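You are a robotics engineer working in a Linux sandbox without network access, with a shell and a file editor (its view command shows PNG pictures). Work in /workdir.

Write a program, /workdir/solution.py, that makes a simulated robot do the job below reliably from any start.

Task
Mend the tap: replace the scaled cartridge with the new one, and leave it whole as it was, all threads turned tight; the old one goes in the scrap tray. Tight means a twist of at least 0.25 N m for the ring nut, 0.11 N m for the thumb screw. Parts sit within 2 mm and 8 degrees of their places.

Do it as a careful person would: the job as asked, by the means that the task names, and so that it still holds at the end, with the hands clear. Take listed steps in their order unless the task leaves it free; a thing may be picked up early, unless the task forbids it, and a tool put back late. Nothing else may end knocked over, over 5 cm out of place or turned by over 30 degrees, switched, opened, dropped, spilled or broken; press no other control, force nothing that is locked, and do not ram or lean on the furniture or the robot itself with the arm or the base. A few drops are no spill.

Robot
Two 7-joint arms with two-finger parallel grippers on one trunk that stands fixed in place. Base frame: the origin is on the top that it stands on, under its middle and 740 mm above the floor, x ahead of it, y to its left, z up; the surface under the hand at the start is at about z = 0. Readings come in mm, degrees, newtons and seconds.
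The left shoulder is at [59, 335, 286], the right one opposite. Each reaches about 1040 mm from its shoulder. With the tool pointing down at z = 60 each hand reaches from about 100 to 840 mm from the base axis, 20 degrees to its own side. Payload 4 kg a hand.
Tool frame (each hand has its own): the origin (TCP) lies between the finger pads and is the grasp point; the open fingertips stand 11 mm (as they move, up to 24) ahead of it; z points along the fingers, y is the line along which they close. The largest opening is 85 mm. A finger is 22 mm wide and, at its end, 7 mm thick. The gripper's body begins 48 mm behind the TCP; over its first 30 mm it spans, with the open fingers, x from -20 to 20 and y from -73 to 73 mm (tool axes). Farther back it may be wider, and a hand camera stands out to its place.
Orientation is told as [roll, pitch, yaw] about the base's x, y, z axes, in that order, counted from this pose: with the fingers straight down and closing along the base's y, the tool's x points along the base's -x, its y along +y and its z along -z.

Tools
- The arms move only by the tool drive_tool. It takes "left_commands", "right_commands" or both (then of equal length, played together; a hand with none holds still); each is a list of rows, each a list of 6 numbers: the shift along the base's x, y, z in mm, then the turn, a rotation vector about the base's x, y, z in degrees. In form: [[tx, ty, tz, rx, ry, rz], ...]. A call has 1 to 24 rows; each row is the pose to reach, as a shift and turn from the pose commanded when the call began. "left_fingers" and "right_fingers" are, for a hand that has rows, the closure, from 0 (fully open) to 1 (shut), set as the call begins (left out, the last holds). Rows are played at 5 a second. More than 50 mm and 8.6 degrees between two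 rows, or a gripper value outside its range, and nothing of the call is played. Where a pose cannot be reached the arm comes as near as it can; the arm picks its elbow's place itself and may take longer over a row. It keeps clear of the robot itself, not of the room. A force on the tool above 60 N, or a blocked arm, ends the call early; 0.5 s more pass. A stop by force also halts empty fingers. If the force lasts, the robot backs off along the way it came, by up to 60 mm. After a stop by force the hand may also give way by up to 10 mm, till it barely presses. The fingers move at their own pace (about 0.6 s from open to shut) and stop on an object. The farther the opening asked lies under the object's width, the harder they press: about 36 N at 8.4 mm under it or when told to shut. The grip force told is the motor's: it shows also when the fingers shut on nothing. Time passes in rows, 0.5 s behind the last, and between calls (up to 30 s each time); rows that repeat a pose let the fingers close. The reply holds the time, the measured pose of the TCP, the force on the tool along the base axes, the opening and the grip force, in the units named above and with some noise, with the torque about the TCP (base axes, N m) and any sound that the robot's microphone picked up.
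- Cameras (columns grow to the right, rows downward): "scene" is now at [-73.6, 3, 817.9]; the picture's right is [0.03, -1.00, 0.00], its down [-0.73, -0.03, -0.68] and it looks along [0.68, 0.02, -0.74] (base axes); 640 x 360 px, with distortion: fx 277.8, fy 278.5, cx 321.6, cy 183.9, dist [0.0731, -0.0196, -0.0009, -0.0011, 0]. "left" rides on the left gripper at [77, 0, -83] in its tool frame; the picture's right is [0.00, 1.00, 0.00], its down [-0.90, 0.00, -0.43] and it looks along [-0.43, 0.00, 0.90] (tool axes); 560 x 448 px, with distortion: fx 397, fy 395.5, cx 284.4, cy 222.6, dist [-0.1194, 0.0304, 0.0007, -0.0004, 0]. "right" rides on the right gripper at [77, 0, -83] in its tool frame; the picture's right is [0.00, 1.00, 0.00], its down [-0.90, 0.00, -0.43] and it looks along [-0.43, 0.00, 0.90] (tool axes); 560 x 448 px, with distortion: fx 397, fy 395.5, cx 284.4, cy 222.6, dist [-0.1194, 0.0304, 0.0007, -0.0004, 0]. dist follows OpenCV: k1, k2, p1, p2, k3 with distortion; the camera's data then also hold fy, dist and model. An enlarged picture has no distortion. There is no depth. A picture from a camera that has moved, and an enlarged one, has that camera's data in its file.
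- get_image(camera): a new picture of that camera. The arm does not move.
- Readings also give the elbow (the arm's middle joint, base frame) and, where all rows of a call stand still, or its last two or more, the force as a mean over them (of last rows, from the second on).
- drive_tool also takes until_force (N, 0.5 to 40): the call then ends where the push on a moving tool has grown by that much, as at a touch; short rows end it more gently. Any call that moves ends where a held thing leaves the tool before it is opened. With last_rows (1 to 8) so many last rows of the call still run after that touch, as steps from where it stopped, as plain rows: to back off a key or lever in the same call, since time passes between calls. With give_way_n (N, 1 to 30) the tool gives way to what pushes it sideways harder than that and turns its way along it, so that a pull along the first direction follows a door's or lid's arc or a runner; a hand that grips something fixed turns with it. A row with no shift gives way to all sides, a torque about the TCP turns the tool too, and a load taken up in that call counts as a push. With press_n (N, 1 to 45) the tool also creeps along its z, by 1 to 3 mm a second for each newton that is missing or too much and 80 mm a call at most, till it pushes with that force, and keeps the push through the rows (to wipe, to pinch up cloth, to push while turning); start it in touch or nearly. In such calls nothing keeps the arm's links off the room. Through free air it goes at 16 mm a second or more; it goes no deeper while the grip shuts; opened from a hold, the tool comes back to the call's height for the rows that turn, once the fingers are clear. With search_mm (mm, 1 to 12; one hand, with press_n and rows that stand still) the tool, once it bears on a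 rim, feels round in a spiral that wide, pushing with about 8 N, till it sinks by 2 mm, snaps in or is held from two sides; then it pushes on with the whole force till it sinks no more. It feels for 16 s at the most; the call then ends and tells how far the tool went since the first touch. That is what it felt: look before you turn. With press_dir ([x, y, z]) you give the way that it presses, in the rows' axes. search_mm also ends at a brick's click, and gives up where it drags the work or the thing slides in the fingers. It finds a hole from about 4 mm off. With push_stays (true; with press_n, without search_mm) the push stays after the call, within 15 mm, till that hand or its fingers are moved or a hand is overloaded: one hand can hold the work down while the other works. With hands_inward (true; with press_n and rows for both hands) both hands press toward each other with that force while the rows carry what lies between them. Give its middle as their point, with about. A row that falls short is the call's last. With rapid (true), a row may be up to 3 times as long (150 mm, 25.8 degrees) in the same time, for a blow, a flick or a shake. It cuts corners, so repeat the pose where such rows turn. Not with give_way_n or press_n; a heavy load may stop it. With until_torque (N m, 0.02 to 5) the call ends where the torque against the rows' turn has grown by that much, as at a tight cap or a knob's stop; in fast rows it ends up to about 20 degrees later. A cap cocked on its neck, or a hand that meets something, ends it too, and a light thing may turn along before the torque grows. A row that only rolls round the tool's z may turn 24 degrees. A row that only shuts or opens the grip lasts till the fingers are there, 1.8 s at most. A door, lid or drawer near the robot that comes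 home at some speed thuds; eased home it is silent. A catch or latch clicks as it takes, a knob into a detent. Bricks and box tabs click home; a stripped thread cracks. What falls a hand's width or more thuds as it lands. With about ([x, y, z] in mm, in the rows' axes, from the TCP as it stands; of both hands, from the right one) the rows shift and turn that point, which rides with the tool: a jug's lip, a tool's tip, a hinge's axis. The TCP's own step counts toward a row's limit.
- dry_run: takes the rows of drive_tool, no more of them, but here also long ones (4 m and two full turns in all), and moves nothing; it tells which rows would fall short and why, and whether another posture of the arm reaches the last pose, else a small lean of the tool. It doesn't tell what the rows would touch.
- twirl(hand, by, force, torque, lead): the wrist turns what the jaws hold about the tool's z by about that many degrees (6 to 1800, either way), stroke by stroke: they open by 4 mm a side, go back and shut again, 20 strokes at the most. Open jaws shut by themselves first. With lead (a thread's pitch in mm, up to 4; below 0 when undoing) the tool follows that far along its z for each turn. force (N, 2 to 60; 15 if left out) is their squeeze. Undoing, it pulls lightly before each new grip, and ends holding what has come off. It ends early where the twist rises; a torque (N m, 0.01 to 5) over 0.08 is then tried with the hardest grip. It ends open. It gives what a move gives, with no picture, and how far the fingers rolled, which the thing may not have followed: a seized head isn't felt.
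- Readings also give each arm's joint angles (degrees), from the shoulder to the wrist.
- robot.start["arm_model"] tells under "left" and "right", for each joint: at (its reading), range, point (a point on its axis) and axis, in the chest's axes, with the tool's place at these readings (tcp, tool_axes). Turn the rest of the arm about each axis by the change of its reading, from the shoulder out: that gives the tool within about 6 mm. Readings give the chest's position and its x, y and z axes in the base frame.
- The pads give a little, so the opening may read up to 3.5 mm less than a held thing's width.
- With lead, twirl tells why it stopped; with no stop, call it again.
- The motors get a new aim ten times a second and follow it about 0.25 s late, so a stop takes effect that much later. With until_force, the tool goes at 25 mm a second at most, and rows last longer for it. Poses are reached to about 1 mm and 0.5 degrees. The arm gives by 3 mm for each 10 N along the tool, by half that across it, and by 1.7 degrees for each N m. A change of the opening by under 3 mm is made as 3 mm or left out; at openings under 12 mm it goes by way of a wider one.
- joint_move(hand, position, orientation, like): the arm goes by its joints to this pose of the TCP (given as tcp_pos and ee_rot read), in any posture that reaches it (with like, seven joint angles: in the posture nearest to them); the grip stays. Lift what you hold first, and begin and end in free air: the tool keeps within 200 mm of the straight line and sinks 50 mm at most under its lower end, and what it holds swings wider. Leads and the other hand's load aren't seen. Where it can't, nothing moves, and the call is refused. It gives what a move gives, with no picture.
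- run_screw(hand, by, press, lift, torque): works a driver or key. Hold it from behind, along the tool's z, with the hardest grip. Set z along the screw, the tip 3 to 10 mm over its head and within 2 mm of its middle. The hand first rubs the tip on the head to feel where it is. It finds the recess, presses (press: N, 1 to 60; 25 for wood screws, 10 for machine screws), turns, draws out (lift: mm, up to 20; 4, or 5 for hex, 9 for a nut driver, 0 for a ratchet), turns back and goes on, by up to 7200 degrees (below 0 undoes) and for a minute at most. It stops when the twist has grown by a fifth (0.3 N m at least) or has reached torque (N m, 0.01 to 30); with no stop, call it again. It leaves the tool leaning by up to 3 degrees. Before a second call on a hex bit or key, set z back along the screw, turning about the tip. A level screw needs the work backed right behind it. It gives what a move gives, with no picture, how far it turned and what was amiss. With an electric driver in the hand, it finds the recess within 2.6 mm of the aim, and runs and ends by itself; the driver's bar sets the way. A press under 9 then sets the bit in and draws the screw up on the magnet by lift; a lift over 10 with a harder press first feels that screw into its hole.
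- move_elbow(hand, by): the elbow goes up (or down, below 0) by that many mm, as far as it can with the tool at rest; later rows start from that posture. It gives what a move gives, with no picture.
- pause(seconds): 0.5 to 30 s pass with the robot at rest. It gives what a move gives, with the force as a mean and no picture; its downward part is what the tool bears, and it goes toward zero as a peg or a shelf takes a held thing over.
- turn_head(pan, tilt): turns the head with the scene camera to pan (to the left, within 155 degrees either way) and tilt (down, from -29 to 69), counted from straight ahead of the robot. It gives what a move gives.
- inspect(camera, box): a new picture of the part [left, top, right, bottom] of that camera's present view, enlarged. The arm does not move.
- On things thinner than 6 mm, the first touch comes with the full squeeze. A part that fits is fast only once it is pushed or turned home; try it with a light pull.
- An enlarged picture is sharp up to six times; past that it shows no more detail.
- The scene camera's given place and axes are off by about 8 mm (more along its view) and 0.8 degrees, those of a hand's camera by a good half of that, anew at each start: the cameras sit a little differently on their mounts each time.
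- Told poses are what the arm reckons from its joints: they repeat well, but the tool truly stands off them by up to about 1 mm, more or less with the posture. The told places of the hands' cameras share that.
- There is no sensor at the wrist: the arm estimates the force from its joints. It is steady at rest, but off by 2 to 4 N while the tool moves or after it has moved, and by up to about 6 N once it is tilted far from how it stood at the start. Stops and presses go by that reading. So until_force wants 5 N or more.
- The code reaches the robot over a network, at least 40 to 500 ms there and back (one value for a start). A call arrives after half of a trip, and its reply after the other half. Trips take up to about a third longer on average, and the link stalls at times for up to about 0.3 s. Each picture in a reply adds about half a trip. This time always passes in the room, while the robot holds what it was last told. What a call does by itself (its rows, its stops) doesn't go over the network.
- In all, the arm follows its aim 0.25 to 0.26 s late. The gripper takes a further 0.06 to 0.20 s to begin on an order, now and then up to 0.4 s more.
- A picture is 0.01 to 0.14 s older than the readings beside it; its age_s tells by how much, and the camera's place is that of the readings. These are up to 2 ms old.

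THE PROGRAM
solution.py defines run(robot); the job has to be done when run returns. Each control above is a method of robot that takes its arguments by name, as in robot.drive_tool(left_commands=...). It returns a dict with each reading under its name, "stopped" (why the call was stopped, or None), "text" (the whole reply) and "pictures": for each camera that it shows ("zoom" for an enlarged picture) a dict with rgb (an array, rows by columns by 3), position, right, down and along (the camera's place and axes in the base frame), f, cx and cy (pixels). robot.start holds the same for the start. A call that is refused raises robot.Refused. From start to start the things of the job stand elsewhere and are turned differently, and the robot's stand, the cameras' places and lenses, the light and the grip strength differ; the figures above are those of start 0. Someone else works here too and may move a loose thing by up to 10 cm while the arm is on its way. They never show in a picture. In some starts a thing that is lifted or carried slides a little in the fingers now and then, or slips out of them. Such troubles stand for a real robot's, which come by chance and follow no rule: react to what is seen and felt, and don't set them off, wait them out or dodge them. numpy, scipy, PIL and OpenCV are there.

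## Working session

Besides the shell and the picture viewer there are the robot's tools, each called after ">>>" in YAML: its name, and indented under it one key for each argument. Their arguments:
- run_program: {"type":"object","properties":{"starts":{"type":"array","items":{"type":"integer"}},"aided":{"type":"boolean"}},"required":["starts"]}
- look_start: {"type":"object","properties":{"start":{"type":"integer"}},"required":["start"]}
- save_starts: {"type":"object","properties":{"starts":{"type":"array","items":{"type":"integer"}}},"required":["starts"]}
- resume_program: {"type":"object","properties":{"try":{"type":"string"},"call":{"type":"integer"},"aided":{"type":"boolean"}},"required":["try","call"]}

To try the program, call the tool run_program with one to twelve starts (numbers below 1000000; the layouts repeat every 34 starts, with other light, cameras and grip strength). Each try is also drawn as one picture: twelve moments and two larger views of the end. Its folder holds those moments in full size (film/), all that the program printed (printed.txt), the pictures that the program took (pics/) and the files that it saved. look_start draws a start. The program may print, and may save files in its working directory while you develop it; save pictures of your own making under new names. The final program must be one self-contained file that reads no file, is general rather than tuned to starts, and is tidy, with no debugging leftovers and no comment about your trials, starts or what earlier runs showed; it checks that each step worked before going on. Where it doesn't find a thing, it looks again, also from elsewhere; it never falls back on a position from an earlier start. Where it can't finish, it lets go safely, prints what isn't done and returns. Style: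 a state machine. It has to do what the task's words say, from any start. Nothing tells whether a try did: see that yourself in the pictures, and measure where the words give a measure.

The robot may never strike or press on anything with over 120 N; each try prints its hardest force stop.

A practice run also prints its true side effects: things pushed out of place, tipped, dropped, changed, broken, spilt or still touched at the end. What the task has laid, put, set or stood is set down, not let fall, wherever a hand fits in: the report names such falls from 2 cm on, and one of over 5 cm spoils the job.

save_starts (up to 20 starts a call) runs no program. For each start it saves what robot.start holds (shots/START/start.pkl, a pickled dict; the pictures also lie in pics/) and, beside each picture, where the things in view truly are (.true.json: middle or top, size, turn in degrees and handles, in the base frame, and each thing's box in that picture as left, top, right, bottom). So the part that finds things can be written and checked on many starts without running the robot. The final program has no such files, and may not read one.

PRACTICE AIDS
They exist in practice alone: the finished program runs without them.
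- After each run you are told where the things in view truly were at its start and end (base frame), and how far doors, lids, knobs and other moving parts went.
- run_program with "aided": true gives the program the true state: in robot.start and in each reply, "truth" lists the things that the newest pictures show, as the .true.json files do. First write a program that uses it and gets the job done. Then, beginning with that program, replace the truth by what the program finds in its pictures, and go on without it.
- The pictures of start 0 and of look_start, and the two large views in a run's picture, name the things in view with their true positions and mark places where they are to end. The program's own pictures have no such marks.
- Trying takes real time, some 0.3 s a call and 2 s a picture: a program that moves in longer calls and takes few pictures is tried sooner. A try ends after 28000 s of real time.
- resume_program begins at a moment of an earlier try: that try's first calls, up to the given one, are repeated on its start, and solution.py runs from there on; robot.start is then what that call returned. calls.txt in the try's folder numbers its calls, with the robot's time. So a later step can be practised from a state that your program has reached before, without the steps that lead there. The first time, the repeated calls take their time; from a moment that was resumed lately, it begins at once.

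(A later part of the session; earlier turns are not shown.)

```bash
cd /workdir && cat src/d_arm.py src/e_bench.py
```

```text
# ---------------------------------------------------------------- the arm

UPPER_ARM, FOREARM, WRIST = 420., 314., 310.
LET_SLIP = 'left the tool'
CAMERA = Pose([77, 0, -83], turn('zy', [90, -25.47]))


def fingertip(opening):
    """How far the fingertips stand ahead of the TCP."""
    return np.interp(opening, [0, 25, 40, 55, 70, 85], [23.9, 24, 22.8, 20.1, 16.3, 11])


def pad_point(width):
    """The point of the tool's axis at which the pads take a thing of that width."""
    return (fingertip(width) - 6) * UP


def hand_points(opening, width):
    """Points on the hand's outside, in the tool's frame, as it closes from an opening to a width."""
    inner, tip = opening / 2, fingertip(width)
    slices = [(tip, 11, inner, inner + 7), (tip - 18, 11, inner, inner + 9), (tip - 38, 14, inner, inner + 22),
              (-34, 19, inner, min(73, inner + 40)), (-50, 20, 0, 72), (-78, 20, 0, 73)]
    points = [(x, side * y, z) for z, depth, near, far in slices
              for x in (-depth, 0, depth) for y in np.linspace(near, far, 3) for side in (-1, 1)]
    points += [at(46 * unit(angle), z) for z in (-85, -125, -170, -220, -270, -320) for angle in range(0, 360, 30)]
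    points += [(x, y, z) for x in (55, 80, 105) for y in (-45, 0, 45) for z in (-68, -110)]
    return np.array(points, float)


class Arm:
    """One arm with its fingers and camera; keeps track of the pose that was last commanded."""

    def __init__(self, robot, side):
        self.robot, self.side, self.reply = robot, side, robot.start
        self.sign = 1 if side == 'left' else -1
        joints = robot.start['arm_model'][side]['point']
        self.shoulder = at(joints[0], joints[1][2]) + robot.start['chest position']
        self.aim, self.holding, self.snapped = self.pose, False, False
        self.mount, self.gains = np.zeros(6), np.ones(3)
        self.first_view = self.view(robot.start['pictures'][side])

    def read(self, name):
        return np.array(self.reply[f'{self.side}_{name}'], float)

    @property
    def pose(self):
        return Pose(self.read('tcp_pos'), turn('xyz', self.read('ee_rot')) @ DOWN)

    @property
    def opening(self):
        return float(self.read('grip_width'))

    def grips(self, width):
        return abs(self.opening - width) < 3 and self.read('grasp_force') > 5

    def extension(self, pose):
        """The way from the shoulder to the wrist."""
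        return pose(-WRIST * UP) - self.shoulder

    def easy_yaw(self, point):
        """The tool's yaw at a point that leaves the last joint in the middle of its range."""
        return heading(point - self.shoulder) - 180

    def twist(self, pose):
        return wrap(attitude(pose)[0] - heading(self.extension(pose)) + 180)

    def stretch(self, pose):
        """The distance from the shoulder to the wrist, and the wrist's bend with the elbow up."""
        way = self.extension(pose)
        length = np.linalg.norm(way)
        corner = np.arccos(np.clip((FOREARM ** 2 + length ** 2 - UPPER_ARM ** 2) / (2 * FOREARM * length), -1, 1))
        slope = np.arcsin(way[2] / length) - corner
        forearm = np.cos(slope) * unit(heading(way)) + np.sin(slope) * UP
        return length, np.degrees(np.arccos(np.clip(forearm @ pose.axes[:, 2], -1, 1)))

    def effort(self, pose):
        """Small for an easy pose; over 20 for one that is at the arm's limits or beyond."""
        (length, bend), twist = self.stretch(pose), abs(self.twist(pose))
        beyond = np.clip([length - 715, 265 - length, 200 - apart(self.extension(pose), 0), bend - 108, twist - 155], 0, None)
        return 4 * beyond.sum() + (twist / 80) ** 2 + abs(attitude(pose)[1]) / 10

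    def eased(self, pose):
        """The pose with as much of its lean as the arm can keep there."""
        yaw, lean = attitude(pose)
        return min((tool(pose.origin, yaw, lean * share) for share in np.linspace(1, 0, 7)),
                   key=lambda pose: max(12, self.effort(pose)))

    def within_reach(self, pose):
        """The pose, shifted level toward the shoulder or away from it as far as the arm's joints demand."""
        outward = unit(heading(self.extension(pose)))
        while np.any(np.greater(self.stretch(pose), (718, 113))) and apart(self.extension(pose), 0) > 300:
            pose = pose.shifted(-outward)
        while self.stretch(pose)[0] < 255:
            pose = pose.shifted(outward)
        return pose

    def call(self, name, **arguments):
        self.reply = getattr(self.robot, name)(hand=self.side, **arguments)
        self.aim = self.pose
        return self.reply

    def drive(self, poses, opening=None, **options):
        """Play the poses as rows; tells why the call was stopped, if it was."""
        turns = [Rotation.from_matrix(pose.axes @ self.aim.axes.T).as_rotvec(degrees=True) for pose in poses]
        options[f'{self.side}_commands'] = [[*map(float, pose.origin - self.aim.origin), *map(float, spin)]
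                                            for pose, spin in zip(poses, turns)]
        if opening is not None:
            options[f'{self.side}_fingers'] = float(np.clip(1 - opening / 85, 0, 1))
        self.reply = self.robot.drive_tool(**options)
        stop = self.reply['stopped'] or ('out of reach' if 'out of reach' in self.reply['text'] else '')
        self.snapped |= 'snap' in self.reply['text'].partition('heard')[2]
        force = self.read('wrist_force')
        loaded = np.linalg.norm(force) > 6
        if stop or 'press_n' in options:
            self.aim = self.pose.shifted(-.3 * force[2] * UP * loaded)
        elif loaded:
            self.aim = poses[-1]
        else:
            # The commanded pose is never told, so unloaded readings keep the reckoning from drifting.
            lag = Rotation.from_matrix(self.pose.axes @ poses[-1].axes.T).as_rotvec(degrees=True)
            self.aim = poses[-1].nudged(.3 * np.r_[self.pose.origin - poses[-1].origin, lag])
        if LET_SLIP in stop and self.holding:
            raise Dropped
        return stop

    def move(self, goal, step=40., opening=None, **options):
        """Go straight to the goal, turning the way that keeps the last joint in range."""
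        start = self.aim
        (yaw, lean), (last_yaw, last_lean) = attitude(start), attitude(goal)
        swing = wrap(last_yaw - yaw)
        if abs(swing) > 25:
            joint = -self.sign * self.read('joint angles')[6]
            twist = joint + wrap(self.twist(start) - joint)
            swing = self.twist(goal) - twist + wrap(heading(self.extension(goal)) - heading(self.extension(start)))
        way, wide = goal.origin - start.origin, abs(swing) > 100
        count = int(max(np.linalg.norm(way) / step, np.hypot(swing, last_lean - lean) / 7.5)) + 1
        for count in range(count, 3 * count + 2):
            poses = [self.within_reach(tool(start.origin + way * share, yaw + swing * share, lean + (last_lean - lean) * share))
                     for share in np.minimum(np.arange(1, count + 2) / count, 1)]
            if np.linalg.norm(np.diff([pose.origin for pose in (start, *poses)], axis=0), axis=1).max() < 48:
                break
        for rows in np.array_split(poses, -(-len(poses) // (11 if wide else 24))):
            stop = self.drive(rows, opening, **options)
            opening = None
            if stop:
                return self.move(goal, step, **options) if LET_SLIP in stop else stop
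            if wide:
                self.raise_elbow()
        return ''

    def go(self, goal, step=40., opening=None):
        """A move through free air, to the goal or as near as the arm reaches."""
        goal = self.within_reach(goal)
        stop = self.move(goal, step, opening)
        if stop == 'out of reach' and np.linalg.norm(self.pose.origin - goal.origin) > 4:
            self.untangle()
            self.move(Pose(at(goal.origin, self.aim.z), goal.axes))
            stop = self.move(goal, step)
        if stop and np.linalg.norm(self.pose.origin - goal.origin) > 4:
            raise Stuck(f'the arm did not get through ({stop})')

    def raise_elbow(self):
        """Turning the tool swings the elbow aside; bring it back over the line from shoulder to wrist."""
        if abs(self.read('joint angles')[2]) > 100:
            self.untangle()
        aside = np.inf
        for _ in range(4):
            before, aside = aside, abs((self.read('elbow') - self.shoulder) @ unit(heading(self.extension(self.pose)) + 90))
            if aside < 50 or aside > before - 5:
                return
            try:
                self.call('move_elbow', by=200)
            except self.robot.Refused:
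                return

    def untangle(self):
        """Rise, and go by the joints to the posture with the elbow up."""
        start = self.aim
        way = self.extension(start)
        self.move(Pose(at(start.origin, 340), start.axes))
        easy = at(self.shoulder + 430 * unit(heading(way)), 340)
        like = [-self.sign * heading(way), 20, 0, 100, 0, 60, 0]
        self.call('joint_move', position=easy.tolist(), orientation=[0, 0, float(wrap(self.easy_yaw(easy)))],
                  like=[float(angle) for angle in like])
        self.move(Pose(at(start.origin, 340), start.axes))

    def grip(self, opening):
        self.drive([self.aim] * 4, opening)

    def roll(self, position, swing, opening, sink=0.):
        """Set the fingers, then turn the upright tool about its own axis."""
        yaw, count = attitude(self.aim)[0], int(abs(swing) / 23.5) + 1
        sunk = [tool(position - sink * UP, yaw + swing * row / count) for row in range(count + 1)]
        return self.drive([tool(position, yaw)] * 4 + sunk, opening)

    def lower(self, goal, over, step=2., force=6.):
        """Go down till something is touched, at most a little past the goal; tells how high over it that was."""
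        height = np.inf
        for _ in range(4):
            stop = self.move(goal.shifted(-over * UP), step, until_force=force)
            height, before = self.pose.z - goal.z, height
            if not stop or height < 2 or before - height < 1.5:
                break
        return height

    def press(self, force, rows=6, **options):
        """Push straight down."""
        return self.drive([self.aim] * rows, press_n=force, press_dir=[0, 0, -1], **options)

    def view(self, picture):
        """The picture with its camera, placed by the tool's reading."""
        axes = np.array([picture[name] for name in ('right', 'down', 'along')]).T @ CAMERA.axes.T
        hand = Pose(self.read('tcp_pos'), axes)
        return View(dict(picture, position=hand(CAMERA.origin)), hand, self.mount, self.gains)

    def look(self):
        return self.view(self.robot.get_image(camera=self.side)['pictures'][self.side])

    def zoom(self, centre, half):
        """An enlarged picture of so many mm round a point."""
        box = self.first_view.box(self.first_view.hand(self.pose.local(centre)), half)
        return self.view(self.robot.inspect(camera=self.side, box=box)['pictures']['zoom'])

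    def screen(self):
        """Tells which points lie in the fingers."""
        pose, inner, tip = self.pose, self.opening / 2, fingertip(self.opening)

        def fills(points):
            x, y, z = np.moveaxis(pose.local(points), -1, 0)
            back = np.clip(tip - 25 - z, 0, None)
            return (z < tip + 1) & (np.abs(x) < 12.5 + back / 4) & (np.abs(y) > inner - .3) & (np.abs(y) < inner + 13 + 2 * back)
        return fills


# ---------------------------------------------------------------- the bench

CELL, CLUTTER_TOP = 4., 28.
TRUNK = (-200, 130, -130, 130, 0, 700)
LEAFLET = (-150, 0, -300, 300, 0, 300)
TAP_BOXES = [(-55, 55, -85, 85, 0, BLOCK_TOP), (-25, 25, -25, 25, 0, 160), (0, 114, -14, 14, 0, 95)]


def box_distance(points, box):
    beyond = np.maximum(np.subtract(box[::2], points), points - box[1::2])
    return np.linalg.norm(np.clip(beyond, 0, None), axis=-1) + np.minimum(beyond.max(-1), 0)


class Bench:
    """Where the things stand and how much room they leave."""

    def __init__(self, robot):
        self.robot = robot
        self.mount = np.zeros(6)
        self.tap = self.tray = self.leaflet = None
        self.parts = {}
        self.cells = level_grid(np.array([500., 0., 0.]), 760, CELL)
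        self.bare = np.zeros(self.cells.shape[:2], bool)
        self.clearing = self.back = None
        self.body = [TRUNK]

    def view(self, reply):
        view = View(reply['pictures']['scene'], mount=self.mount)
        view.balance(level_grid(np.array([380., 0., 0.]), 300, 10))
        return view

    def look(self):
        return self.view(self.robot.get_image(camera='scene'))

    def find_tap(self, view):
        """Note the tap's place, if the picture shows it."""
        grid = level_grid(np.array([480., 0., BLOCK_TOP]), 480, CELL)
        middle, wood = densest(is_wood(view.colours(grid)), grid, 130)
        pose, merit = search(view, TAP, [Pose(at(middle, 0), turn('z', yaw)) for yaw in range(0, 360, 5)], 36, 3)
        if wood > .3 and merit > .17:
            self.tap = pose
        return self.tap is not None

    def correct(self, view, tap):
        """Take the tap's true pose, and turn the scene camera so that it sees the tap there."""
        seen, true = (pose(BLOCK_TOP * UP) - view.position for pose in (self.tap, tap))
        self.mount[3:] += np.degrees(np.cross(seen, true) / (seen @ true))
        self.tap = tap
        view.remount(self.mount)

    def find_tray(self, view, screens=()):
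        """Note the tray's place, if the picture shows it."""
        grid = level_grid(at(self.tap.origin, TRAY_RIM), 500, CELL)
        middle, red = densest(is_red(view.colours(grid)), grid, 100)
        if red < .3:
            return False
        inner = level_grid(UP * TRAY_RIM, 1, .25).reshape(-1, 3) * [58, 43, 1]
        poses = [Pose(at(middle, self.tap.z), turn('z', yaw)) for yaw in range(0, 180, 5)]
        pose, merit = search(view, TRAY, poses, 42, 3, screens,
                             lambda pose, shifts: is_red(view.colours(pose(inner) + shifts)).mean(1) ** 2)
        if merit > .1:
            self.tray = pose
        return merit > .1

    def in_tray(self, view, part):
        """Whether the picture shows the part's colour with the tray's all round it."""
        grid = level_grid(self.tray(20 * UP), 70, 2)
        middle, share = densest(part.colour(view.colours(grid)) & ~is_red(view.colours(grid)), grid, 24)
        return share > .5 and is_red(view.colours(middle + circle(32, 0)[:, :3])).mean() > .4

    def shown_bare(self, view):
        return cv2.medianBlur(is_bench(view.colours(self.cells)).astype(np.uint8), 3) > 0

    def remap(self, bare):
        """Note how far the bare bench reaches round each cell, and behind the tap, where a wall may stand."""
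        self.bare = bare
        self.clearing = CELL * cv2.distanceTransform(bare.astype(np.uint8), cv2.DIST_L2, 5)
        self.back = self.tap.local(self.cells[self.clearing > 20])[:, 0].min(initial=-200) - 20

    def block(self, point, radius):
        self.remap(self.bare & (apart(self.cells, point) > radius))

    def still_bare(self, view, point, radius, screens):
        """Whether the picture shows nothing within the radius of the point; what it does show goes on the map."""
        taken = (apart(self.cells, point) < radius) & ~self.shown_bare(view)
        taken[taken] = ~view.hidden(self.cells[taken], screens)
        taken = cv2.erode(taken.astype(np.uint8), np.ones((4, 4), np.uint8)) > 0
        self.remap(self.bare & ~taken)
        return not taken.any()

    def ground(self, points):
        """The points, set down on the bench, on the tap's block or in the tray."""
        on_block = np.all(np.abs(self.tap.local(points)[..., :2]) < [55, 85], -1)
        z = self.tap.z + BLOCK_TOP * on_block + TRAY_FLOOR * (self.into_tray(points) > 0)
        return np.concatenate([points[..., :2], z[..., None]], -1)

    def open_ground(self, point):
        """Whether a part can lie at the point: not under the leaflet, nor off the bench."""
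        return box_distance(self.leaflet.local(at(point, 10)), LEAFLET) > 0 and self.free(level_grid(point, 100, 20)).max() > 20

    def into_tray(self, points):
        """How far inside the tray's walls the points are."""
        return np.min([62, 47] - np.abs(self.tray.local(points)[..., :2]), -1) if self.tray else 0 * points[..., 0]

    def strays(self, view, part, screens):
        """The spots where the picture shows the part's colour on what was bare bench, block or tray."""
        cells = self.ground(self.cells)
        colours = view.colours(cells)
        odd = part.colour(colours) & np.select([self.into_tray(cells) > 0, cells[..., 2] > self.tap.z, self.clearing > CELL],
                                               [~is_red(colours), ~is_wood(colours), ~is_bench(colours)], False)
        near = [lambda points, pose=pose, box=box: box_distance(pose.local(points), box) < 2 for pose, box in self.solids(part)]
        odd[odd] = ~view.hidden(cells[odd] + 2 * UP, [*screens, *near])
        odd = cv2.morphologyEx(odd.astype(np.uint8), cv2.MORPH_OPEN, np.ones((2, 2), np.uint8))
        count, labels = cv2.connectedComponents(cv2.dilate(odd, np.ones((3, 3), np.uint8)))
        blobs = [cells[(labels == label) & (odd > 0)] for label in range(1, count)]
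        spots = [blob.mean(0) for blob in blobs if 6 <= len(blob) < 500]
        return [self.ground(spot + (view.position - spot) * 15 / view.position[2]) for spot in spots]

    def survey(self, view):
        """Add the bench that the picture shows bare to the map, and fit the leaflet's foot behind the tap."""
        self.remap(self.bare | self.shown_bare(view))
        strip = level_grid(np.zeros(3), 1, .05) * [20, 180, 0]

        def step(foot):
            return np.mean((self.free(foot(strip)) > 0) * np.where(strip[..., 0] > 0, 1, -1.5))

        feet = [self.tap @ Pose([-behind, 0, 0], turn('z', yaw)) for behind in range(132, 300, 4) for yaw in range(-20, 21, 2)]
        foot = max(feet, key=step)
        self.leaflet = Pose(foot.origin, foot.axes @ turn('y', -25))

    def free(self, points):
        """How far the bare bench reaches round the points."""
        index = np.clip(np.rint((points - self.cells[0, 0]) / CELL).astype(int), 0, len(self.cells) - 1)
        return self.clearing[index[..., 0], index[..., 1]]

    def screens(self, but=None):
        """What may hide a part."""
        return [OPEN_TAP.screen(self.tap)] + [part.shape.screen(pose) for part, pose in self.parts.items() if part is not but]

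    def solids(self, but):
        solids = [(self.tap, box) for box in TAP_BOXES] + [(self.leaflet, LEAFLET)]
        solids += [(self.tap, (-2000, self.back, -2000, 2000, 0, 2000))] + [(Pose(np.zeros(3)), box) for box in self.body]
        return solids + [(pose, part.shape.bounds) for part, pose in self.parts.items() if part is not but]

    def room(self, points, but=None):
        """The distance from each point to the nearest thing."""
        clutter = np.hypot(np.maximum(self.free(points), self.into_tray(points)), np.clip(points[..., 2] - CLUTTER_TOP, 0, None))
        return np.min([clutter] + [box_distance(pose.local(points), box) for pose, box in self.solids(but)], 0)
```

```bash
cd /workdir && cat src/f_hand.py src/g_job.py
```

```text
# ---------------------------------------------------------------- handling

TRANSIT, HOVER, MARGIN = 236., 46., 24.
LEANS = (-32, 58)  # of a tool at the bench: the camera, or else the wrist, comes down to it beyond these


def backed(hand, by):
    """The tool's pose, drawn back along its own axis."""
    return hand.shifted(-by * hand.axes[:, 2])


def levelled(pose, grasp, anchor):
    """The tool's pose for a grasp on a part at this pose, with a level closing line; exact at the part's anchor."""
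    hand = pose @ grasp
    hand = tool(hand.origin, *attitude(hand))
    return hand.shifted(pose(anchor) - hand(grasp.local(anchor)))


class Handling:
    """The skills that the job is made of."""

    def __init__(self, robot):
        self.robot, self.bench = robot, Bench(robot)
        self.arm = None
        self.part = self.held = self.width = None  # what the fingers hold, its pose in the tool's frame, its width

    def over_tap(self, z):
        return self.bench.tap(z * UP)

    def work_yaw(self):
        """The easier of the two yaws that keep the fingers off the lever."""
        easy = self.arm.easy_yaw(self.bench.tap.origin)
        return easy + wrap(self.bench.tap.yaw - easy, 180)

    def seats(self, part):
        first = 90 if part.shape is CARTRIDGE else 0
        return [(self.bench.tap @ Pose(part.seat * UP)).spun(first + yaw) for yaw in np.arange(0, 360, part.period)]

    def cost(self, pose, part, width):
        """How awkward or cramped it is to come to this pose of the tool and grip the part there."""
        if apart(pose.origin, self.bench.tap.origin) < 25:
            return self.arm.effort(pose)
        points, hover = hand_points(width + MARGIN, width), backed(pose, HOVER)
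        room = self.bench.room(np.vstack([pose(points), hover(points) + 40 * UP]), part).min()
        return max(self.arm.effort(pose), self.arm.effort(hover)) + max(0, 12 - room) ** 2 / 4

    def plan(self, part, pose, goals, leans=(0,), pull=False):
        """The grasp that suits the upright part where it stands and at the best of the goals."""
        def cost(grasp):
            hand = pose @ grasp
            leverage = pull * max(0, apart(self.arm.extension(hand), 0) - 520) / 5
            return self.cost(hand, part, part.width) + leverage + min(self.arm.effort(goal @ grasp) for goal in goals)

        yaws = (0, 180) if part is HANDLE else range(0, 360, 10)
        return min((part.grasp(yaw, lean) for yaw in yaws for lean in leans), key=cost)

    def plan_fallen(self, part, pose):
        """The part's pose and a grip on its waist, if possible one with which it can be tumbled at once."""
        pitch, options = part.pitch(pose), []
        for yaw, sense in ((0, 1), (180, -1)):
            for lean in (LEANS[0], -15, 0, 15, 30, 45, LEANS[1]):
                ready = lean == LEANS[yaw > 0]
                grasp = part.clasp(yaw, pitch + sense * lean, (pitch, tumbled(pitch)) if ready else (pitch,))
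                for spun in [pose.spun(spin) for spin in range(0, 360 if pitch == 180 else 1, 15)]:
                    hand = levelled(spun, grasp, part.waist)
                    options.append((self.cost(hand, part, part.girth) + 6 * (not ready), spun, grasp))
        return min(options, key=lambda option: option[0])[1:]

    def travel(self, goal, opening=None):
        """Go to the goal by way of a height that clears everything."""
        arm = self.arm
        if arm.aim.z < TRANSIT - 4:
            arm.go(arm.eased(Pose(at(arm.aim.origin, TRANSIT), arm.aim.axes)))
        arm.raise_elbow()
        arm.go(arm.eased(Pose(at(goal.origin, max(TRANSIT, goal.z)), goal.axes)), opening=opening)
        arm.raise_elbow()
        if goal.z < TRANSIT:
            arm.go(goal)
        if self.part and not arm.grips(self.width):
            raise Dropped

    def viewpoint(self, point, but=None, along=None):
        """An easy pose from which the hand's camera sees the point: from above, or aslant along a heading."""
        def cost(pose, back):
            ray = np.linspace(at(point, 25), pose(CAMERA.origin), 40)
            hidden = any(screen(ray).any() for screen in self.bench.screens(but))
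            cramped = self.bench.room(pose(hand_points(85, 85))).min() < 25
            askew = abs(back - 35) / 30 if along is None else abs(wrap(attitude(pose)[0] - along, 180)) / 10 - back / 40
            return self.arm.effort(pose) + 10 * hidden + 50 * cramped + askew

        options = [(tool(at(point - back * unit(yaw), TRANSIT), yaw), back)
                   for yaw in range(0, 360, 15) for back in (-30, 35, 90, 150)]
        return min(options, key=lambda option: cost(*option))[0]

    def round_about(self, pose):
        """The pose, then others farther and farther from it, as far as the arm can look."""
        places = [pose.shifted(far * unit(way)) for far, step in ((130, 90), (300, 60), (480, 45)) for way in range(0, 360, step)]
        return [pose] + [place for place in places if 150 < apart(place.origin, self.arm.shoulder) < 880
                         and place.origin[0] > 50 and self.bench.room(at(place.origin, 300)) > 0]

    def blinds(self, but=None):
        """All that may be in the way of the hand's camera."""
        carried = [self.part.shape.screen(self.arm.pose @ self.held)] if self.part else []
        return [self.arm.screen(), *carried, *self.bench.screens(but)]

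    def sight(self, part, guess, half=10.):
        """The part's pose from an enlarged picture, if it lies as guessed to within half; else None."""
        view, screens = self.arm.zoom(guess(part.middle), part.span), self.blinds(part)
        pose, share = settle(view, part, locate(view, part, [guess], half, screens)[0], screens)
        return pose if share > SEEN else None

    def identify(self, part, spot, half):
        """The part's pose from an enlarged picture, however it lies within half of the spot; else None."""
        view = self.arm.zoom(spot + 15 * UP, 100 if part is HANDLE else 36 + half)
        pose, share = recognise(view, part, spot, half, self.blinds(part))
        return pose if share > part.proof and self.bench.open_ground(pose(part.middle)) else None

    def suspects(self, part, place):
        """The spots in the camera's view where the part may lie, the likeliest first; each with its doubt in mm."""
        view, screens = self.arm.look(), self.blinds(part)
        guess = Pose(at(place.origin, self.bench.tap.z), turn('z', place.yaw))
        upright, merit = locate(view, part, [guess], 144, screens)
        strays = sorted(self.bench.strays(view, part, screens), key=lambda spot: apart(spot, place.origin))
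        spots = [(spot, 48 if part is HANDLE else 24) for spot in strays[:4]]
        if merit > .15:
            spots.insert(0 if merit > .3 else len(spots), (upright.origin, 10))
        return spots

    def find(self, part):
        """Look for the part where it was last seen, and then farther round."""
        bench = self.bench
        for place in self.round_about(bench.parts.get(part, bench.tap)):
            lookout = self.viewpoint(place.origin, part)
            self.travel(lookout, 85)
            for spot, half in self.suspects(part, place):
                pose = self.identify(part, spot, half)
                # Only the slope of its lever tells which way up the handle is.
                if pose and (part is HANDLE or apart(pose.origin, place.origin) > 40):
                    self.travel(self.viewpoint(pose.origin, part, pose.yaw if part is HANDLE else None))
                    pose = self.identify(part, bench.ground(pose(part.middle)), 10)
                    if not pose:
                        self.travel(lookout)
                if pose:
                    bench.parts[part] = pose
                    return pose
        raise Stuck(f'the {part.name} is nowhere to be seen')

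    def find_tray(self):
        """Look for the tray where it was last seen, and then farther round."""
        bench = self.bench
        for place in self.round_about(bench.tray or bench.tap):
            self.travel(self.viewpoint(place.origin))
            if bench.find_tray(self.arm.look(), self.blinds()):
                return
        raise Stuck('the scrap tray is nowhere to be seen')

    def close_on(self, part, pose, grasp, width):
        """Shut the fingers on the part at this pose; tells whether they hold it."""
        arm = self.arm
        held = arm.pose.inverse() @ pose
        arm.grip(0)
        if not arm.grips(width):
            arm.grip(min(85, width + MARGIN))
            return False
        # The fingers draw the part to their middle and square it up between them.
        pivot = grasp(pad_point(width))
        skew = np.cross(held.axes[:, 2], [0, 1, 0]) * np.degrees(np.arcsin(held.axes[1, 2]))
        self.part, self.held, self.width = part, held.nudged(np.r_[0, -held(pivot)[1], 0, -skew], about=pivot), width
        arm.holding = True
        self.bench.parts.pop(part, None)
        return True

    def let_go(self, margin=MARGIN):
        self.part, self.held, self.arm.holding = None, None, False
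        self.arm.drive([self.arm.pose] * 5, min(85, self.width + margin))

    def pick(self, part, pose, grasp, width):
        """Take the part from where it lies, looking again on the way; tells whether the fingers hold it."""
        arm, anchor = self.arm, grasp(pad_point(width))
        hand = levelled(pose, grasp, anchor)
        hover = backed(hand, HOVER)(hand_points(width + MARGIN, width))
        if apart(arm.within_reach(hand).origin, hand.origin) > 3 or self.bench.room(hover, part).min() < -5:
            raise Stuck(f'the {part.name} lies out of reach')
        self.travel(backed(hand, HOVER), width + MARGIN)
        pose = self.sight(part, pose)
        if not pose:
            return False
        hand = levelled(pose, grasp, anchor)
        arm.go(backed(hand, 36))
        last = arm.lower(hand, 0, 4, 7) < 2 and self.sight(part, pose, 4)
        held = last and apart(last.origin, pose.origin) < 3 and self.close_on(part, last, grasp, width)
        arm.go(backed(hand, HOVER), 10)
        return held

    def measure(self):
        """Fit the held part in the picture: it may have slid or pivoted between the fingers."""
        arm, part = self.arm, self.part
        view = arm.zoom((arm.pose @ self.held)(part.middle), part.span)
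        pose, share = fit_held(view, part, view.hand @ self.held, self.width, [arm.screen()])
        if share > SEEN + .03:
            self.held = view.hand.inverse() @ pose

    def hand_for(self, goal):
        """The tool's pose that brings the held part to the goal."""
        return levelled(goal, self.held.inverse(), np.zeros(3))

    def carry(self, goal):
        """Carry the held part to high over the goal."""
        hand = self.hand_for(goal)
        hanging = hand.z - goal(self.part.shape.edges[:, :3])[:, 2].min()
        self.travel(Pose(at(hand.origin, max(TRANSIT, hanging + 170)), hand.axes))

    def approach(self, goal, height):
        """See how the held part sits in the fingers and bring it to so high over the goal."""
        self.measure()
        hand = self.hand_for(goal)
        self.arm.go(hand.shifted(height * UP), 25)
        return hand

    def best_rest(self):
        """The most upright of the rests in which the part can be set down as it is held."""
        def excess(pitch):
            lean = attitude(self.hand_for(self.part.lie(pitch)))[1]
            return max(0, LEANS[0] - 10 - lean, lean - LEANS[1] - 10)
        return min((0, 90, self.part.rests[-1]), key=excess)

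    def free_place(self, pitch, leans=()):
        """A pose for the held part on the bare bench near the tap, with room for the hand, also at these leans."""
        bench, part, front = self.bench, self.part, self.bench.tap([100, 0, 0])
        spots = level_grid(bench.tap.origin, 420, 15).reshape(-1, 3)
        reach, room = apart(spots, self.arm.shoulder), bench.room(spots + 5 * UP) - self.width / 2
        awkward = apart(spots, front) / 40 + np.clip(60 - room, 0, None) / 4 + np.clip(340 - reach, 0, None) / 20
        usable = (reach > 270) & (reach < 640) & (room > 32) & (bench.free(spots) > 0)
        options = [(Pose(spots[index], turn('z', bench.tap.yaw + yaw)) @ part.lie(pitch), awkward[index])
                   for index in np.flatnonzero(usable)[np.argsort(awkward[usable])[:40]] for yaw in range(0, 360, 30)]
        if not options:
            raise Stuck('there is no free place on the bench')

        def cost(pose):
            hand = self.hand_for(pose)
            yaw = attitude(hand)[0]
            hands = [hand, *(tool(hand.origin, yaw, lean) for lean in leans)]
            room = bench.room(pose(part.shape.edges[::4, :3])).min()
            return (max(self.cost(one, part, self.width) for one in hands) + max(0, 35 - room) / 2
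                    + abs(wrap(yaw - attitude(self.arm.aim)[0])) / 60)
        return min(options, key=lambda option: cost(option[0]) + option[1])[0]

    def set_down(self, place):
        """Bring the held part to rest at the place, still gripped; tells whether the place was free."""
        arm, bench, middle = self.arm, self.bench, place(self.part.middle)
        self.carry(place)
        if not bench.still_bare(arm.look(), middle, self.width / 2 + 25, self.blinds()):
            return False
        arm.go(self.hand_for(place).shifted(40 * UP))
        if arm.lower(self.approach(place, 16), 12) > 11:
            bench.block(middle, self.width / 2)
            return False
        return True

    def regrip(self, pose, pitch):
        """Swing the barely opened fingers round the resting part to the grip for its next tumble."""
        arm, part = self.arm, self.part
        yaw = 180 * int(self.held.axes[1, 1] < 0)
        sense, first, last = -1 if yaw else 1, attitude(arm.aim)[1], LEANS[yaw > 0]
        grasps = [part.clasp(yaw, pitch + sense * lean, (pitch,)) for lean in np.linspace(first, last, 14)]
        grasps += [part.clasp(yaw, pitch + sense * last, (pitch, tumbled(pitch)))] * 2
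        self.let_go(6)
        self.bench.parts[part] = pose
        arm.drive([levelled(pose, grasp, part.waist) for grasp in grasps])
        pose = self.sight(part, pose, 5) or pose
        arm.go(levelled(pose, grasps[-1], part.waist))
        return self.close_on(part, pose, grasps[-1], part.girth)

    def feel(self, part, highest=0., force=8.):
        """Press on the tap with the fingertips; tells how far over the seated part's top they bear."""
        arm = self.arm
        hand = tool(self.over_tap(part.seat + part.height + fingertip(part.feeler)), self.work_yaw())
        clear = (highest + 10) * UP
        if apart(arm.aim.origin, hand.origin) > 3 or abs(attitude(arm.aim)[1]) > 3:
            self.travel(hand.shifted(clear))
        else:
            hand = tool(hand.origin, attitude(arm.aim)[0])
            arm.go(hand.shifted(clear))
        arm.grip(part.feeler)
        arm.lower(hand, 4, 2, 5)
< truncated lines 286-332 >
...')
                self.withdraw()
                # The tap can still be put together if only the old cartridge is astray.
                astray = PLAN[self.step] == ('scrap', OLD) and not self.part
                undone += PLAN[self.step:self.step + 1 if astray else -1]
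                self.step += 1
                state = PLAN[self.step if astray else -1]
        print('Not done: ' + '; '.join(map(label, undone)) if undone else 'The tap is mended.')

    def advance(self, state):
        try:
            detour = getattr(self, state[0])(*state[1:])
        except Dropped:
            detour = ('recover', self.part)
        if not detour and state == PLAN[self.step]:
            self.step += 1
        return detour or PLAN[self.step]

    def refit(self, part, height):
        """Go back in the plan, to put the part on anew."""
        self.step, self.high[part] = PLAN.index(('put_on', part)), height
        return ('take_off', part) if height > -2 else ('fetch', part)

    def seek(self, part):
        """Feel whether the part is on the tap; tells the state that gets it back into the fingers."""
        self.high[part] = self.feel(part, part.entry)
        return ('take_off' if self.high[part] > -2 else 'fetch', part)

    def survey(self):
        """Find the tap, choose the arm that faces its front and move the other one aside."""
        bench = self.bench
        self.scene = bench.view(self.robot.start)
        for pan in (0, 35, -35, None):
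            if bench.find_tap(self.scene):
                break
            if pan is None:
                raise Stuck('the tap is nowhere to be seen')
            self.robot.turn_head(pan=pan, tilt=55)
            self.scene = bench.look()
        sides = ('left', 'right') if bench.tap([150, 0, 0])[1] > 0 else ('right', 'left')
        self.arm, idle = (Arm(self.robot, side) for side in sides)
        for arm in (idle, self.arm):
            if arm.aim.z < 330:
                arm.go(Pose(at(arm.aim.origin, 330), arm.aim.axes))
        x, y = 300, idle.shoulder[1]
        idle.go(Pose([x, y, 420], idle.aim.axes))
        bench.body += [(0, x + 110, y - 110, y + 110, 300, 900), (0, 130, y - 70, y + 70, 0, 900)]

    def calibrate(self):
        """Measure the tap and the mount of the hand's camera from several sides, and map the bench."""
        arm, bench = self.arm, self.bench
        tap, sights, views = bench.tap, [], []
        easy, square = arm.easy_yaw(tap.origin), self.work_yaw()
        arm.go(tool(self.over_tap(330), square), opening=85)
        for yaw, aside, z in ((square, 0, 275), (square, 70, 245), (square, -70, 245),
                              (easy + 100, 0, 240), (easy, 0, 240), (easy - 100, 0, 240)):
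            arm.raise_elbow()
            arm.go(tool(tap(z * UP) + aside * unit(yaw + 90), yaw))
            view, screens = arm.look(), [arm.screen()]
            seen = tap
            for half, step, turns, heights in ((45, 3, (-8, -4, 0, 4, 8), (-16, -8, 0, 8, 16)), (5, 1, (-2, 0, 2), (-4, 0, 4))):
                poses = [seen.spun(angle).shifted(height * UP) for angle in turns for height in heights]
                seen, _ = search(view, TAP, poses, half, step, screens)
            seen, share = refine(view, TAP_MARKS, seen, [3, 3, 3, 1, 1, 2], screens)
            if share > .4:
                tap = Pose(at(seen.origin, 0), turn('z', seen.yaw))
                close = arm.zoom(seen(BLOCK_TOP * UP), 95)
                closer, _ = refine(close, TAP_MARKS, seen, [1, 1, 1, .3, .3, .5], screens)
                sights += [(view, pair_up(view, TAP_MARKS, seen, .8, screens)),
                           (close, pair_up(close, TAP_MARKS, closer, .8, screens))]
                views.append(view)
        if len(views) < 4:
            return ('calibrate',)
        _, tap = adjust(sights, tap)
        bench.correct(self.scene, tap)
        bench.survey(self.scene)
        level = self.feel(SCREW)
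        if abs(level) > 4:
            return ('calibrate',)
        pads = [refine(view, PADS, search(view, PADS, [view.hand], 3, .25)[0], [1, 1, 1, 0, 0, 0])[0] for view in views]
        riders = [(view, pair_up(view, PADS, seen, .8)) for view, seen in zip(views, pads)]
        arm.mount, bench.tap = adjust(sights, tap.shifted(level * UP), riders)
        views[0].balance(bench.cells[bench.clearing > 15])
        arm.gains = views[0].gains
        for view in views:
            view.gains = arm.gains
            bench.survey(view)
        bench.find_tray(self.scene)
        sightings = [locate(view, NEW, [bench.tap], 312, bench.screens()) for view in views]
        guess, merit = max(sightings, key=lambda sighting: sighting[1])
        if merit > .15:
            bench.parts[NEW] = guess

    def strokes(self, thread, turns):
        """Turn the thread by hand, clockwise for turns below 0; tells whether the fingers, left shut, hold it."""
        arm, centre, way = self.arm, self.over_tap(thread.grip_height), np.sign(turns)
        first, wide = arm.easy_yaw(centre) - way * STROKE / 2, thread.part.width + 12
        arm.grip(wide)
        for _ in range(int(np.ceil(abs(turns) * 360 / STROKE))):
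            arm.roll(at(centre, max(arm.aim.z, centre[2] + 1)), wrap(first - attitude(arm.aim)[0]), wide)
            if arm.aim.z > centre[2] + 3:
                arm.lower(tool(centre, first), 0, 4, 10)
            arm.roll(centre, way * STROKE, 0, sink=way < 0)
            if not arm.grips(thread.part.width):
                return False
        return True

    def unscrew(self, thread):
        """Turn the thread out and leave it resting there; the light pull that follows tells whether it is free."""
        width = thread.part.width
        self.travel(tool(self.over_tap(thread.grip_height + 30), self.work_yaw()), width + 12)
        self.strokes(thread, thread.turns + .15)
        self.arm.grip(width + MARGIN)

    def take_off(self, part):
        """Grip the part on the tap and draw it off."""
        arm, bench = self.arm, self.bench
        if self.part is part or part in bench.parts:
            return
        seat = self.seats(part)[0]
        pose, goals = seat.shifted(self.high.get(part, 0) * UP), [seat]
        if part is OLD and bench.tray:
            goals = [bench.tray.shifted(TRAY_FLOOR * UP).spun(yaw) for yaw in range(0, 360, 15)]
        grasp = self.plan(part, seat, goals, range(-15, 41, 5) if part.snug else (0,), pull=part.snug)
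        hand, seated = pose @ grasp, seat @ grasp
        self.travel(hand.shifted(HOVER * UP), part.width + MARGIN)
        if arm.lower(hand, 0, 5, 10) > 2 or not self.close_on(part, pose, grasp, part.width):
            return self.seek(part)
        # The arm gives under the pull, so the aim has to run well ahead of a part that sits tight.
        drawn = max(hand.z, seated.z + part.loose) + (24 if part.snug else 12)
        stop = arm.move(Pose(at(hand.origin, drawn), hand.axes), 1.5, until_force=36 if part.snug else 12)
        if stop or arm.pose.z < drawn - 5:
            arm.go(Pose(at(hand.origin, arm.pose.z), hand.axes))
            self.let_go()
            return self.seek(part) if part.snug else ('unscrew', SCREW_THREAD if part is HANDLE else NUT_THREAD)
        arm.go(seated.shifted(max(part.entry + 6, drawn - seated.z) * UP), 8)

    def park(self, part):
        """Set the part down on the bench."""
        if self.part is not part:
            return
        place = self.free_place(self.best_rest())
        if not self.set_down(place):
            return ('park', part)
        self.let_go()
        self.bench.parts[part] = place
        self.arm.go(backed(self.arm.aim, HOVER))
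        self.bench.parts[part] = self.sight(part, place) or self.find(part)

    def scrap(self, part):
        """Set the old cartridge down in the tray."""
        arm, bench = self.arm, self.bench

        def best_place():
            places = [bench.tray @ Pose([x, y, TRAY_FLOOR], turn('z', yaw))
                      for x in (-20, 0, 20) for y in (-10, 0, 10) for yaw in range(0, 360, 10)]
            return min(places, key=lambda place: arm.effort(self.hand_for(place)) + apart(place.origin, bench.tray.origin) / 10)

        if self.part is not part:
            return ('fetch', part)
        if bench.find_tray(bench.look()) or bench.tray:
            self.carry(best_place())
        if not bench.find_tray(arm.look(), self.blinds()):
            self.find_tray()
        place = best_place()
        if apart(self.hand_for(place).origin, arm.aim.origin) > 25:
            self.carry(place)
        hand = self.approach(place, TRAY_RIM + 8)
        if arm.lower(hand, 12) > 10:
            return ('scrap', part)
        self.let_go()
        arm.go(backed(hand, 30).shifted(70 * UP))
        if not bench.in_tray(arm.zoom(place(part.middle), 60), part):
            bench.parts[part] = place
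            return ('fetch', part)

    def fetch(self, part):
        """Pick the part up from where it lies."""
        if self.part is part:
            return
        pose = self.find(part)
        if part.pitch(pose):
            return ('stand_up', part) if self.pick(part, *self.plan_fallen(part, pose), part.girth) else ('fetch', part)
        goals = self.seats(part)
        if part is OLD and self.bench.tray:
            goals = [self.bench.tray.shifted(TRAY_FLOOR * UP).spun(yaw) for yaw in range(0, 360, 15)]
        if not self.pick(part, pose, self.plan(part, pose, goals, range(-30, 51, 5)), part.width):
            return ('fetch', part)

    def stand_up(self, part):
        """Turn a part that has fallen over, by a quarter turn for each grip. The screw cannot stand, so it stays in hand."""
        pitch = self.best_rest()
        if not pitch:
            return None if part is SCREW else ('park', part)
        place = self.free_place(pitch, LEANS)
        if self.set_down(place) and not self.regrip(place, pitch):
            self.arm.go(backed(self.arm.aim, HOVER), 10)
            return ('fetch', part)
        return ('stand_up', part)

    def put_on(self, part):
        """Lower the part onto its seat; where it bears on a rim, feel for the way in, or else grip it anew."""
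        arm = self.arm
        if self.part is not part:
            return ('fetch', part)
        seats = [self.stem] if part is HANDLE else self.seats(part)
        if part is SCREW:
            seats = [Pose(at(self.stem.origin, seat.z), seat.axes) for seat in seats]
        seat = min(seats, key=lambda seat: arm.effort(self.hand_for(seat)))
        self.carry(seat)
        hand = self.approach(seat, part.entry)
        arm.snapped = False
        if arm.lower(hand.shifted(part.loose * UP), 5) > 2.5:
            arm.press(8, search_mm=3)
        if part in (HANDLE, SCREW):
            self.measure()
        height = (arm.pose @ self.held).z - seat.z
        if not -3 < height < part.loose + 3:
            arm.go(Pose(at(arm.aim.origin, hand.z + part.entry), hand.axes), 5)
            return ('put_on' if part is SCREW else 'park', part)
        for force in (22, 30, 36) if part is NEW else ():
            if arm.pose.z > hand.z + 1.5:
                arm.press(force, 8)
        self.high[part] = (arm.pose @ self.held).z - seat.z
        self.let_go()

    def push_home(self, part):
        """Press the part down, no harder than it takes; the dome cover snaps in."""
        for force in (22, 34, 45, 45):
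            self.high[part] = self.feel(part, max(self.high[part], 0) + 6, force)
            if self.high[part] < SEATED and (self.arm.snapped or part is not DOME):
                break
        if not -2 < self.high[part] < SEATED:
            return self.refit(part, self.high[part])
        if part is DOME:
            self.find_stem()

    def find_stem(self):
        """The handle's seat follows the stem, which has a little play."""
        arm, seat = self.arm, self.seats(HANDLE)[0]
        foot = seat.shifted((NEW.seat - HANDLE.seat) * UP)
        self.travel(tool(self.over_tap(215), self.work_yaw()), 60)
        view = arm.zoom(foot(NEW.height * UP), 20)
        pose, _ = search(view, STEM, [foot.spun(yaw) for yaw in range(-8, 9, 2)], 2, .25)
        pose, share = refine(view, STEM, pose, [1, 1, 0, 0, 0, 3], reaches=(.8, .5))
        self.stem = Pose(at(pose.origin, seat.z), pose.axes) if share > .5 else seat

    def tighten(self, thread):
        """Run the thread down by hand, and then turn it till its twist is high enough."""
        arm, part = self.arm, thread.part
        if self.part:
            return ('put_on', self.part)
        loose = self.feel(part, 8)
        if part is SCREW and abs(loose + SCREW_TOP - HUB_TOP) < 2.5:
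            return ('fetch', SCREW)
        if not -2 < loose < part.loose + 3:
            return self.refit(HANDLE, loose - SCREW.loose) if part is SCREW else self.refit(part, loose)
        if not self.strokes(thread, -np.clip(loose / thread.pitch, 0, thread.turns) - 1):
            return ('tighten', thread)
        arm.roll(self.over_tap(thread.grip_height + 1), STROKE * .8, part.width + 12)
        arm.go(Pose(self.over_tap(thread.grip_height), arm.aim.axes))
        reply = arm.call('twirl', by=120, force=36, lead=0, torque=thread.tight)
        tight = 'rose to the torque' in (reply['stopped'] or '')
        arm.grip(part.width + 12)
        if abs(self.feel(part, 4)) > SEATED or not tight:
            return ('tighten', thread)

    def check(self):
        """Raise the hand clear of the tap and see that the handle points along the spout."""
        seat = self.seats(HANDLE)[0]
        self.travel(tool(self.over_tap(TRANSIT + 30), self.work_yaw()), 85)
        view = self.arm.zoom(seat(HANDLE.middle), 90)
        pose, share = settle(view, HANDLE, swivel(view, HANDLE, seat, range(-14, 15, 2), self.blinds()), self.blinds())
        if share < SEEN or abs(wrap(pose.yaw - seat.yaw)) > 8:
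            raise Stuck('the handle is not seen in its place')

    def recover(self, part):
        """Get back a part that has left the fingers: from the tap, or else from where it has fallen."""
        arm, bench = self.arm, self.bench
        last = arm.pose @ self.held
        self.let_go()
        if apart(last.origin, bench.tap.origin) < 15 and self.seek(part) == ('take_off', part):
            return None if part is SCREW else ('take_off', part)
        bench.parts[part] = Pose(at(last.origin, bench.tap.z))
        return ('fetch', part)

    def withdraw(self):
        """Set down what is still held and raise the hand clear of the tap."""
        arm = self.arm
        try:
            for _ in range(TRIES):
                if self.part:
                    self.park(self.part)
            if arm and not self.part:
                arm.grip(min(85, arm.opening + 12))
                arm.go(Pose(at(arm.aim.origin, max(arm.aim.z, 280)), arm.aim.axes))
        except (Stuck, Dropped, self.robot.Refused) as reason:
            print(f'The hand could not withdraw: {reason}')


def run(robot):
    Job(robot).run()
```

```bash
cd /workdir && tail -8 src/f_hand.py && head -45 src/g_job.py && cat exp.py drops.py && cat t0.py t5.py v3.py && ls runs/038_start8 | head -40
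```

```text
        arm.grip(part.feeler)
        arm.lower(hand, 4, 2, 5)
        if force > 8:
            arm.press(force, 8)
        arm.press(8, 4)
        height = arm.pose.z - hand.z
        arm.go(hand.shifted((max(height, 0) + 10) * UP))
        return height
# ---------------------------------------------------------------- the job

STROKE, TRIES, SEATED = 138., 12, 1.2
PLAN = [('survey',), ('calibrate',),
        ('unscrew', SCREW_THREAD), ('take_off', HANDLE), ('park', HANDLE),
        ('take_off', DOME), ('park', DOME),
        ('unscrew', NUT_THREAD), ('take_off', NUT), ('park', NUT),
        ('take_off', OLD), ('scrap', OLD),
        ('fetch', NEW), ('put_on', NEW), ('push_home', NEW),
        ('fetch', NUT), ('put_on', NUT), ('tighten', NUT_THREAD),
        ('fetch', DOME), ('put_on', DOME), ('push_home', DOME),
        ('fetch', HANDLE), ('put_on', HANDLE), ('tighten', SCREW_THREAD),
        ('check',), ('done',)]


def label(state):
    return ' the '.join([state[0].replace('_', ' '), *(thing.name for thing in state[1:])])


class Job(Handling):
    """The state machine. A state is a method's name with its thing.

    A state that has worked returns nothing, and the plan goes on; else it returns the state to go to first.
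    """

    def __init__(self, robot):
        super().__init__(robot)
        self.step = 0  # the place in the plan
        self.high = {NUT: NUT.loose}  # how far over its seat a part lies on the tap
        self.scene = self.stem = None

    def run(self):
        state, visits, undone = PLAN[0], Counter(), []
        while state != ('done',):
            visits[state] += 1
            try:
                if visits[state] > TRIES:
                    raise Stuck(f'{TRIES} attempts to {label(state)} failed')
                state = self.advance(state)
            except (Stuck, self.robot.Refused) as reason:
                print(f'Stopped: {reason}.')
                self.withdraw()
                # The tap can still be put together if only the old cartridge is astray.
                astray = PLAN[self.step] == ('scrap', OLD) and not self.part
                undone += PLAN[self.step:self.step + 1 if astray else -1]
TILT=(-10,40)
def EXPERIMENT(j):
    res=[]
    for k in range(5):
        try:
            j.high[SCREW]=2.7; _until(j,('take_off',SCREW),('take_off',SCREW))
            _drop(j,j.free_place(0).origin,_rng.uniform(55,90)); t0=j.arm.reply['clock']
            n=_until(j,('recover',SCREW),('put_on',SCREW)); h=j.feel(SCREW,8)
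            res.append(f"ok {n} {j.arm.reply['clock']-t0:.0f}s {h:.1f}")
        except (Stuck,j.robot.Refused) as e:
            res.append(f'FAIL c{_D.calls} {e}'); j.withdraw(); break
    _bi.print(res)
import os as _os
_rng=np.random.default_rng(int.from_bytes(_os.urandom(4),'little'))
def _drop(j,spot,z):
    arm=j.arm; part=j.part
    j.travel(arm.eased(Pose(at(spot,TRANSIT),tool(spot,arm.easy_yaw(spot)+_rng.uniform(-60,60),attitude(arm.aim)[1]).axes)))
    y,l=attitude(arm.aim)
    arm.go(tool(at(arm.aim.origin,z),y,l+_rng.uniform(*TILT)))
    print('    INJECT',part.name,_p(arm.pose@j.held))
    way=unit(_rng.uniform(0,360))*_rng.uniform(0,12)
    arm.holding=False; arm.drive([arm.aim.shifted(way*k) for k in range(1,6)],85); arm.holding=True
def _until(j,state,goal):
    n=Counter()
    while True:
        n[state]+=1
        if n[state]>TRIES: raise Stuck('tries '+label(state))
        print(f"== {label(state)} c{_D.calls} t{j.arm.reply['clock']:.0f}"); _D.state=label(state)
        try: d=getattr(j,state[0])(*state[1:])
        except Dropped: d=('recover',j.part)
        if not d and state==goal: return sum(n.values())
        state=d or goal
TILT=(10,45)
def drop_tests(j,parts,near=0.):
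    res=[]; dead=set()
    for part in parts:
        if part in dead: continue
        try:
            _until(j,('fetch',part),('fetch',part))
            if _rng.random()<near: spot,z=j.bench.tap([_rng.uniform(-10,40),_rng.choice([-1,1])*_rng.uniform(20,60),0]),TRANSIT
            else: spot,z=j.free_place(0).origin+unit(_rng.uniform(0,360))*_rng.uniform(0,30),_rng.uniform(130,TRANSIT)
            _drop(j,spot,z); t0=j.arm.reply['clock']
            n=_until(j,('recover',part),('fetch',part)); res.append(f"{part.name[:6]} ok {n} {j.arm.reply['clock']-t0:.0f}s")
            _until(j,('park',part),('park',part))
        except (Stuck,j.robot.Refused) as e:
            res.append(f'{part.name[:6]} FAIL c{_D.calls} {e}'); dead.add(part); print('FAIL',e); j.withdraw()
    _bi.print(res)
from core import *
import pickle,glob,json
from mont import montage
def load(f): return pickle.load(open(f,'rb'))
def recs(run,pat=''): return [(f,load(f)) for f in sorted(glob.glob(f'runs/{run}/d*{pat}*.pkl'))]
def start(s):
    d=pickle.load(open(f'shots/{s}/start.pkl','rb')); T={}
    for f in glob.glob(f'shots/{s}/pics/*.true.json'):
        for t in json.load(open(f))['things']: T[t['name']]=t
    return d,T
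def tappose(T):
    t=T.get('dome cover') or T['thumb screw']; return Pose(at(t['centre'],0),turn('z',T['mixer handle']['yaw']-90))
def draw(view,shape,pose,screens=(),im=None,col=(0,255,0),k=1):
    im=cv2.resize(view.rgb,None,fx=k,fy=k,interpolation=cv2.INTER_CUBIC) if im is None else im
    _,px,_=shape.trace(view,pose,screens)
    for u in px: cv2.circle(im,tuple(int(v) for v in np.round(((u+.5)*k-.5)*16)),10,col,-1,cv2.LINE_AA,4)
    return im
from t0 import *
import sys,time
np.set_printoptions(suppress=True,linewidth=200)
PARTS={p.name:p for p in (HANDLE,DOME,NUT,OLD,NEW)}
def P(x): return x and Pose(*x)
def HV(pic,pos,mount=np.zeros(6),gains=np.ones(3)):
    hand=Pose(pos,np.array([pic[n] for n in('right','down','along')]).T@CAMERA.axes.T)
    return View(dict(pic,position=hand(CAMERA.origin)),hand,mount,gains)
def V(r,mount=None,gains=None): return HV(r['pic'],r['hand'][0],r['mount'] if mount is None else mount,r['gains'] if gains is None else gains)
def screen(hand,opening):
    class A: pose=hand
    A.opening=opening; return Arm.screen(A)
from t5 import *
import zlib,io,core
def thaw(run,c=None):
    f=sorted(glob.glob(f'runs/{run}/st*.pkl'))[-1] if c is None else f'runs/{run}/st{c:03d}.pkl'
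    names={k:v for k,v in vars(core).items() if isinstance(v,(Part,Thread,Shape)) or k in('Pose','View','Arm','Bench')}; names['robot']=None
    class K(pickle.Unpickler):
        def persistent_load(s,k): return names[k]
    d,state,_,_=K(io.BytesIO(zlib.decompress(open(f,'rb').read()))).load(); j=Job(None); j.__dict__.update(d)
    b=j.bench; b.__dict__.setdefault('body',[TRUNK]); b.cells=Bench(None).cells; b.remap(b.bare); return j,state
calls.txt
d048.pkl
d049.pkl
d050.pkl
d051.pkl
d052.pkl
d053.pkl
d054.pkl
d055.pkl
d056.pkl
d057.pkl
d058.pkl
d059.pkl
d060.pkl
d061.pkl
d062.pkl
d063.pkl
d064.pkl
d065.pkl
d066.pkl
d067.pkl
d068.pkl
d069.pkl
d070.pkl
d071.pkl
d072.pkl
d073.pkl
d074.pkl
d075.pkl
d076.pkl
d077.pkl
d078.pkl
d079.pkl
d080.pkl
d081.pkl
d082.pkl
d083.pkl
d084.pkl
d085.pkl
d086.pkl
```

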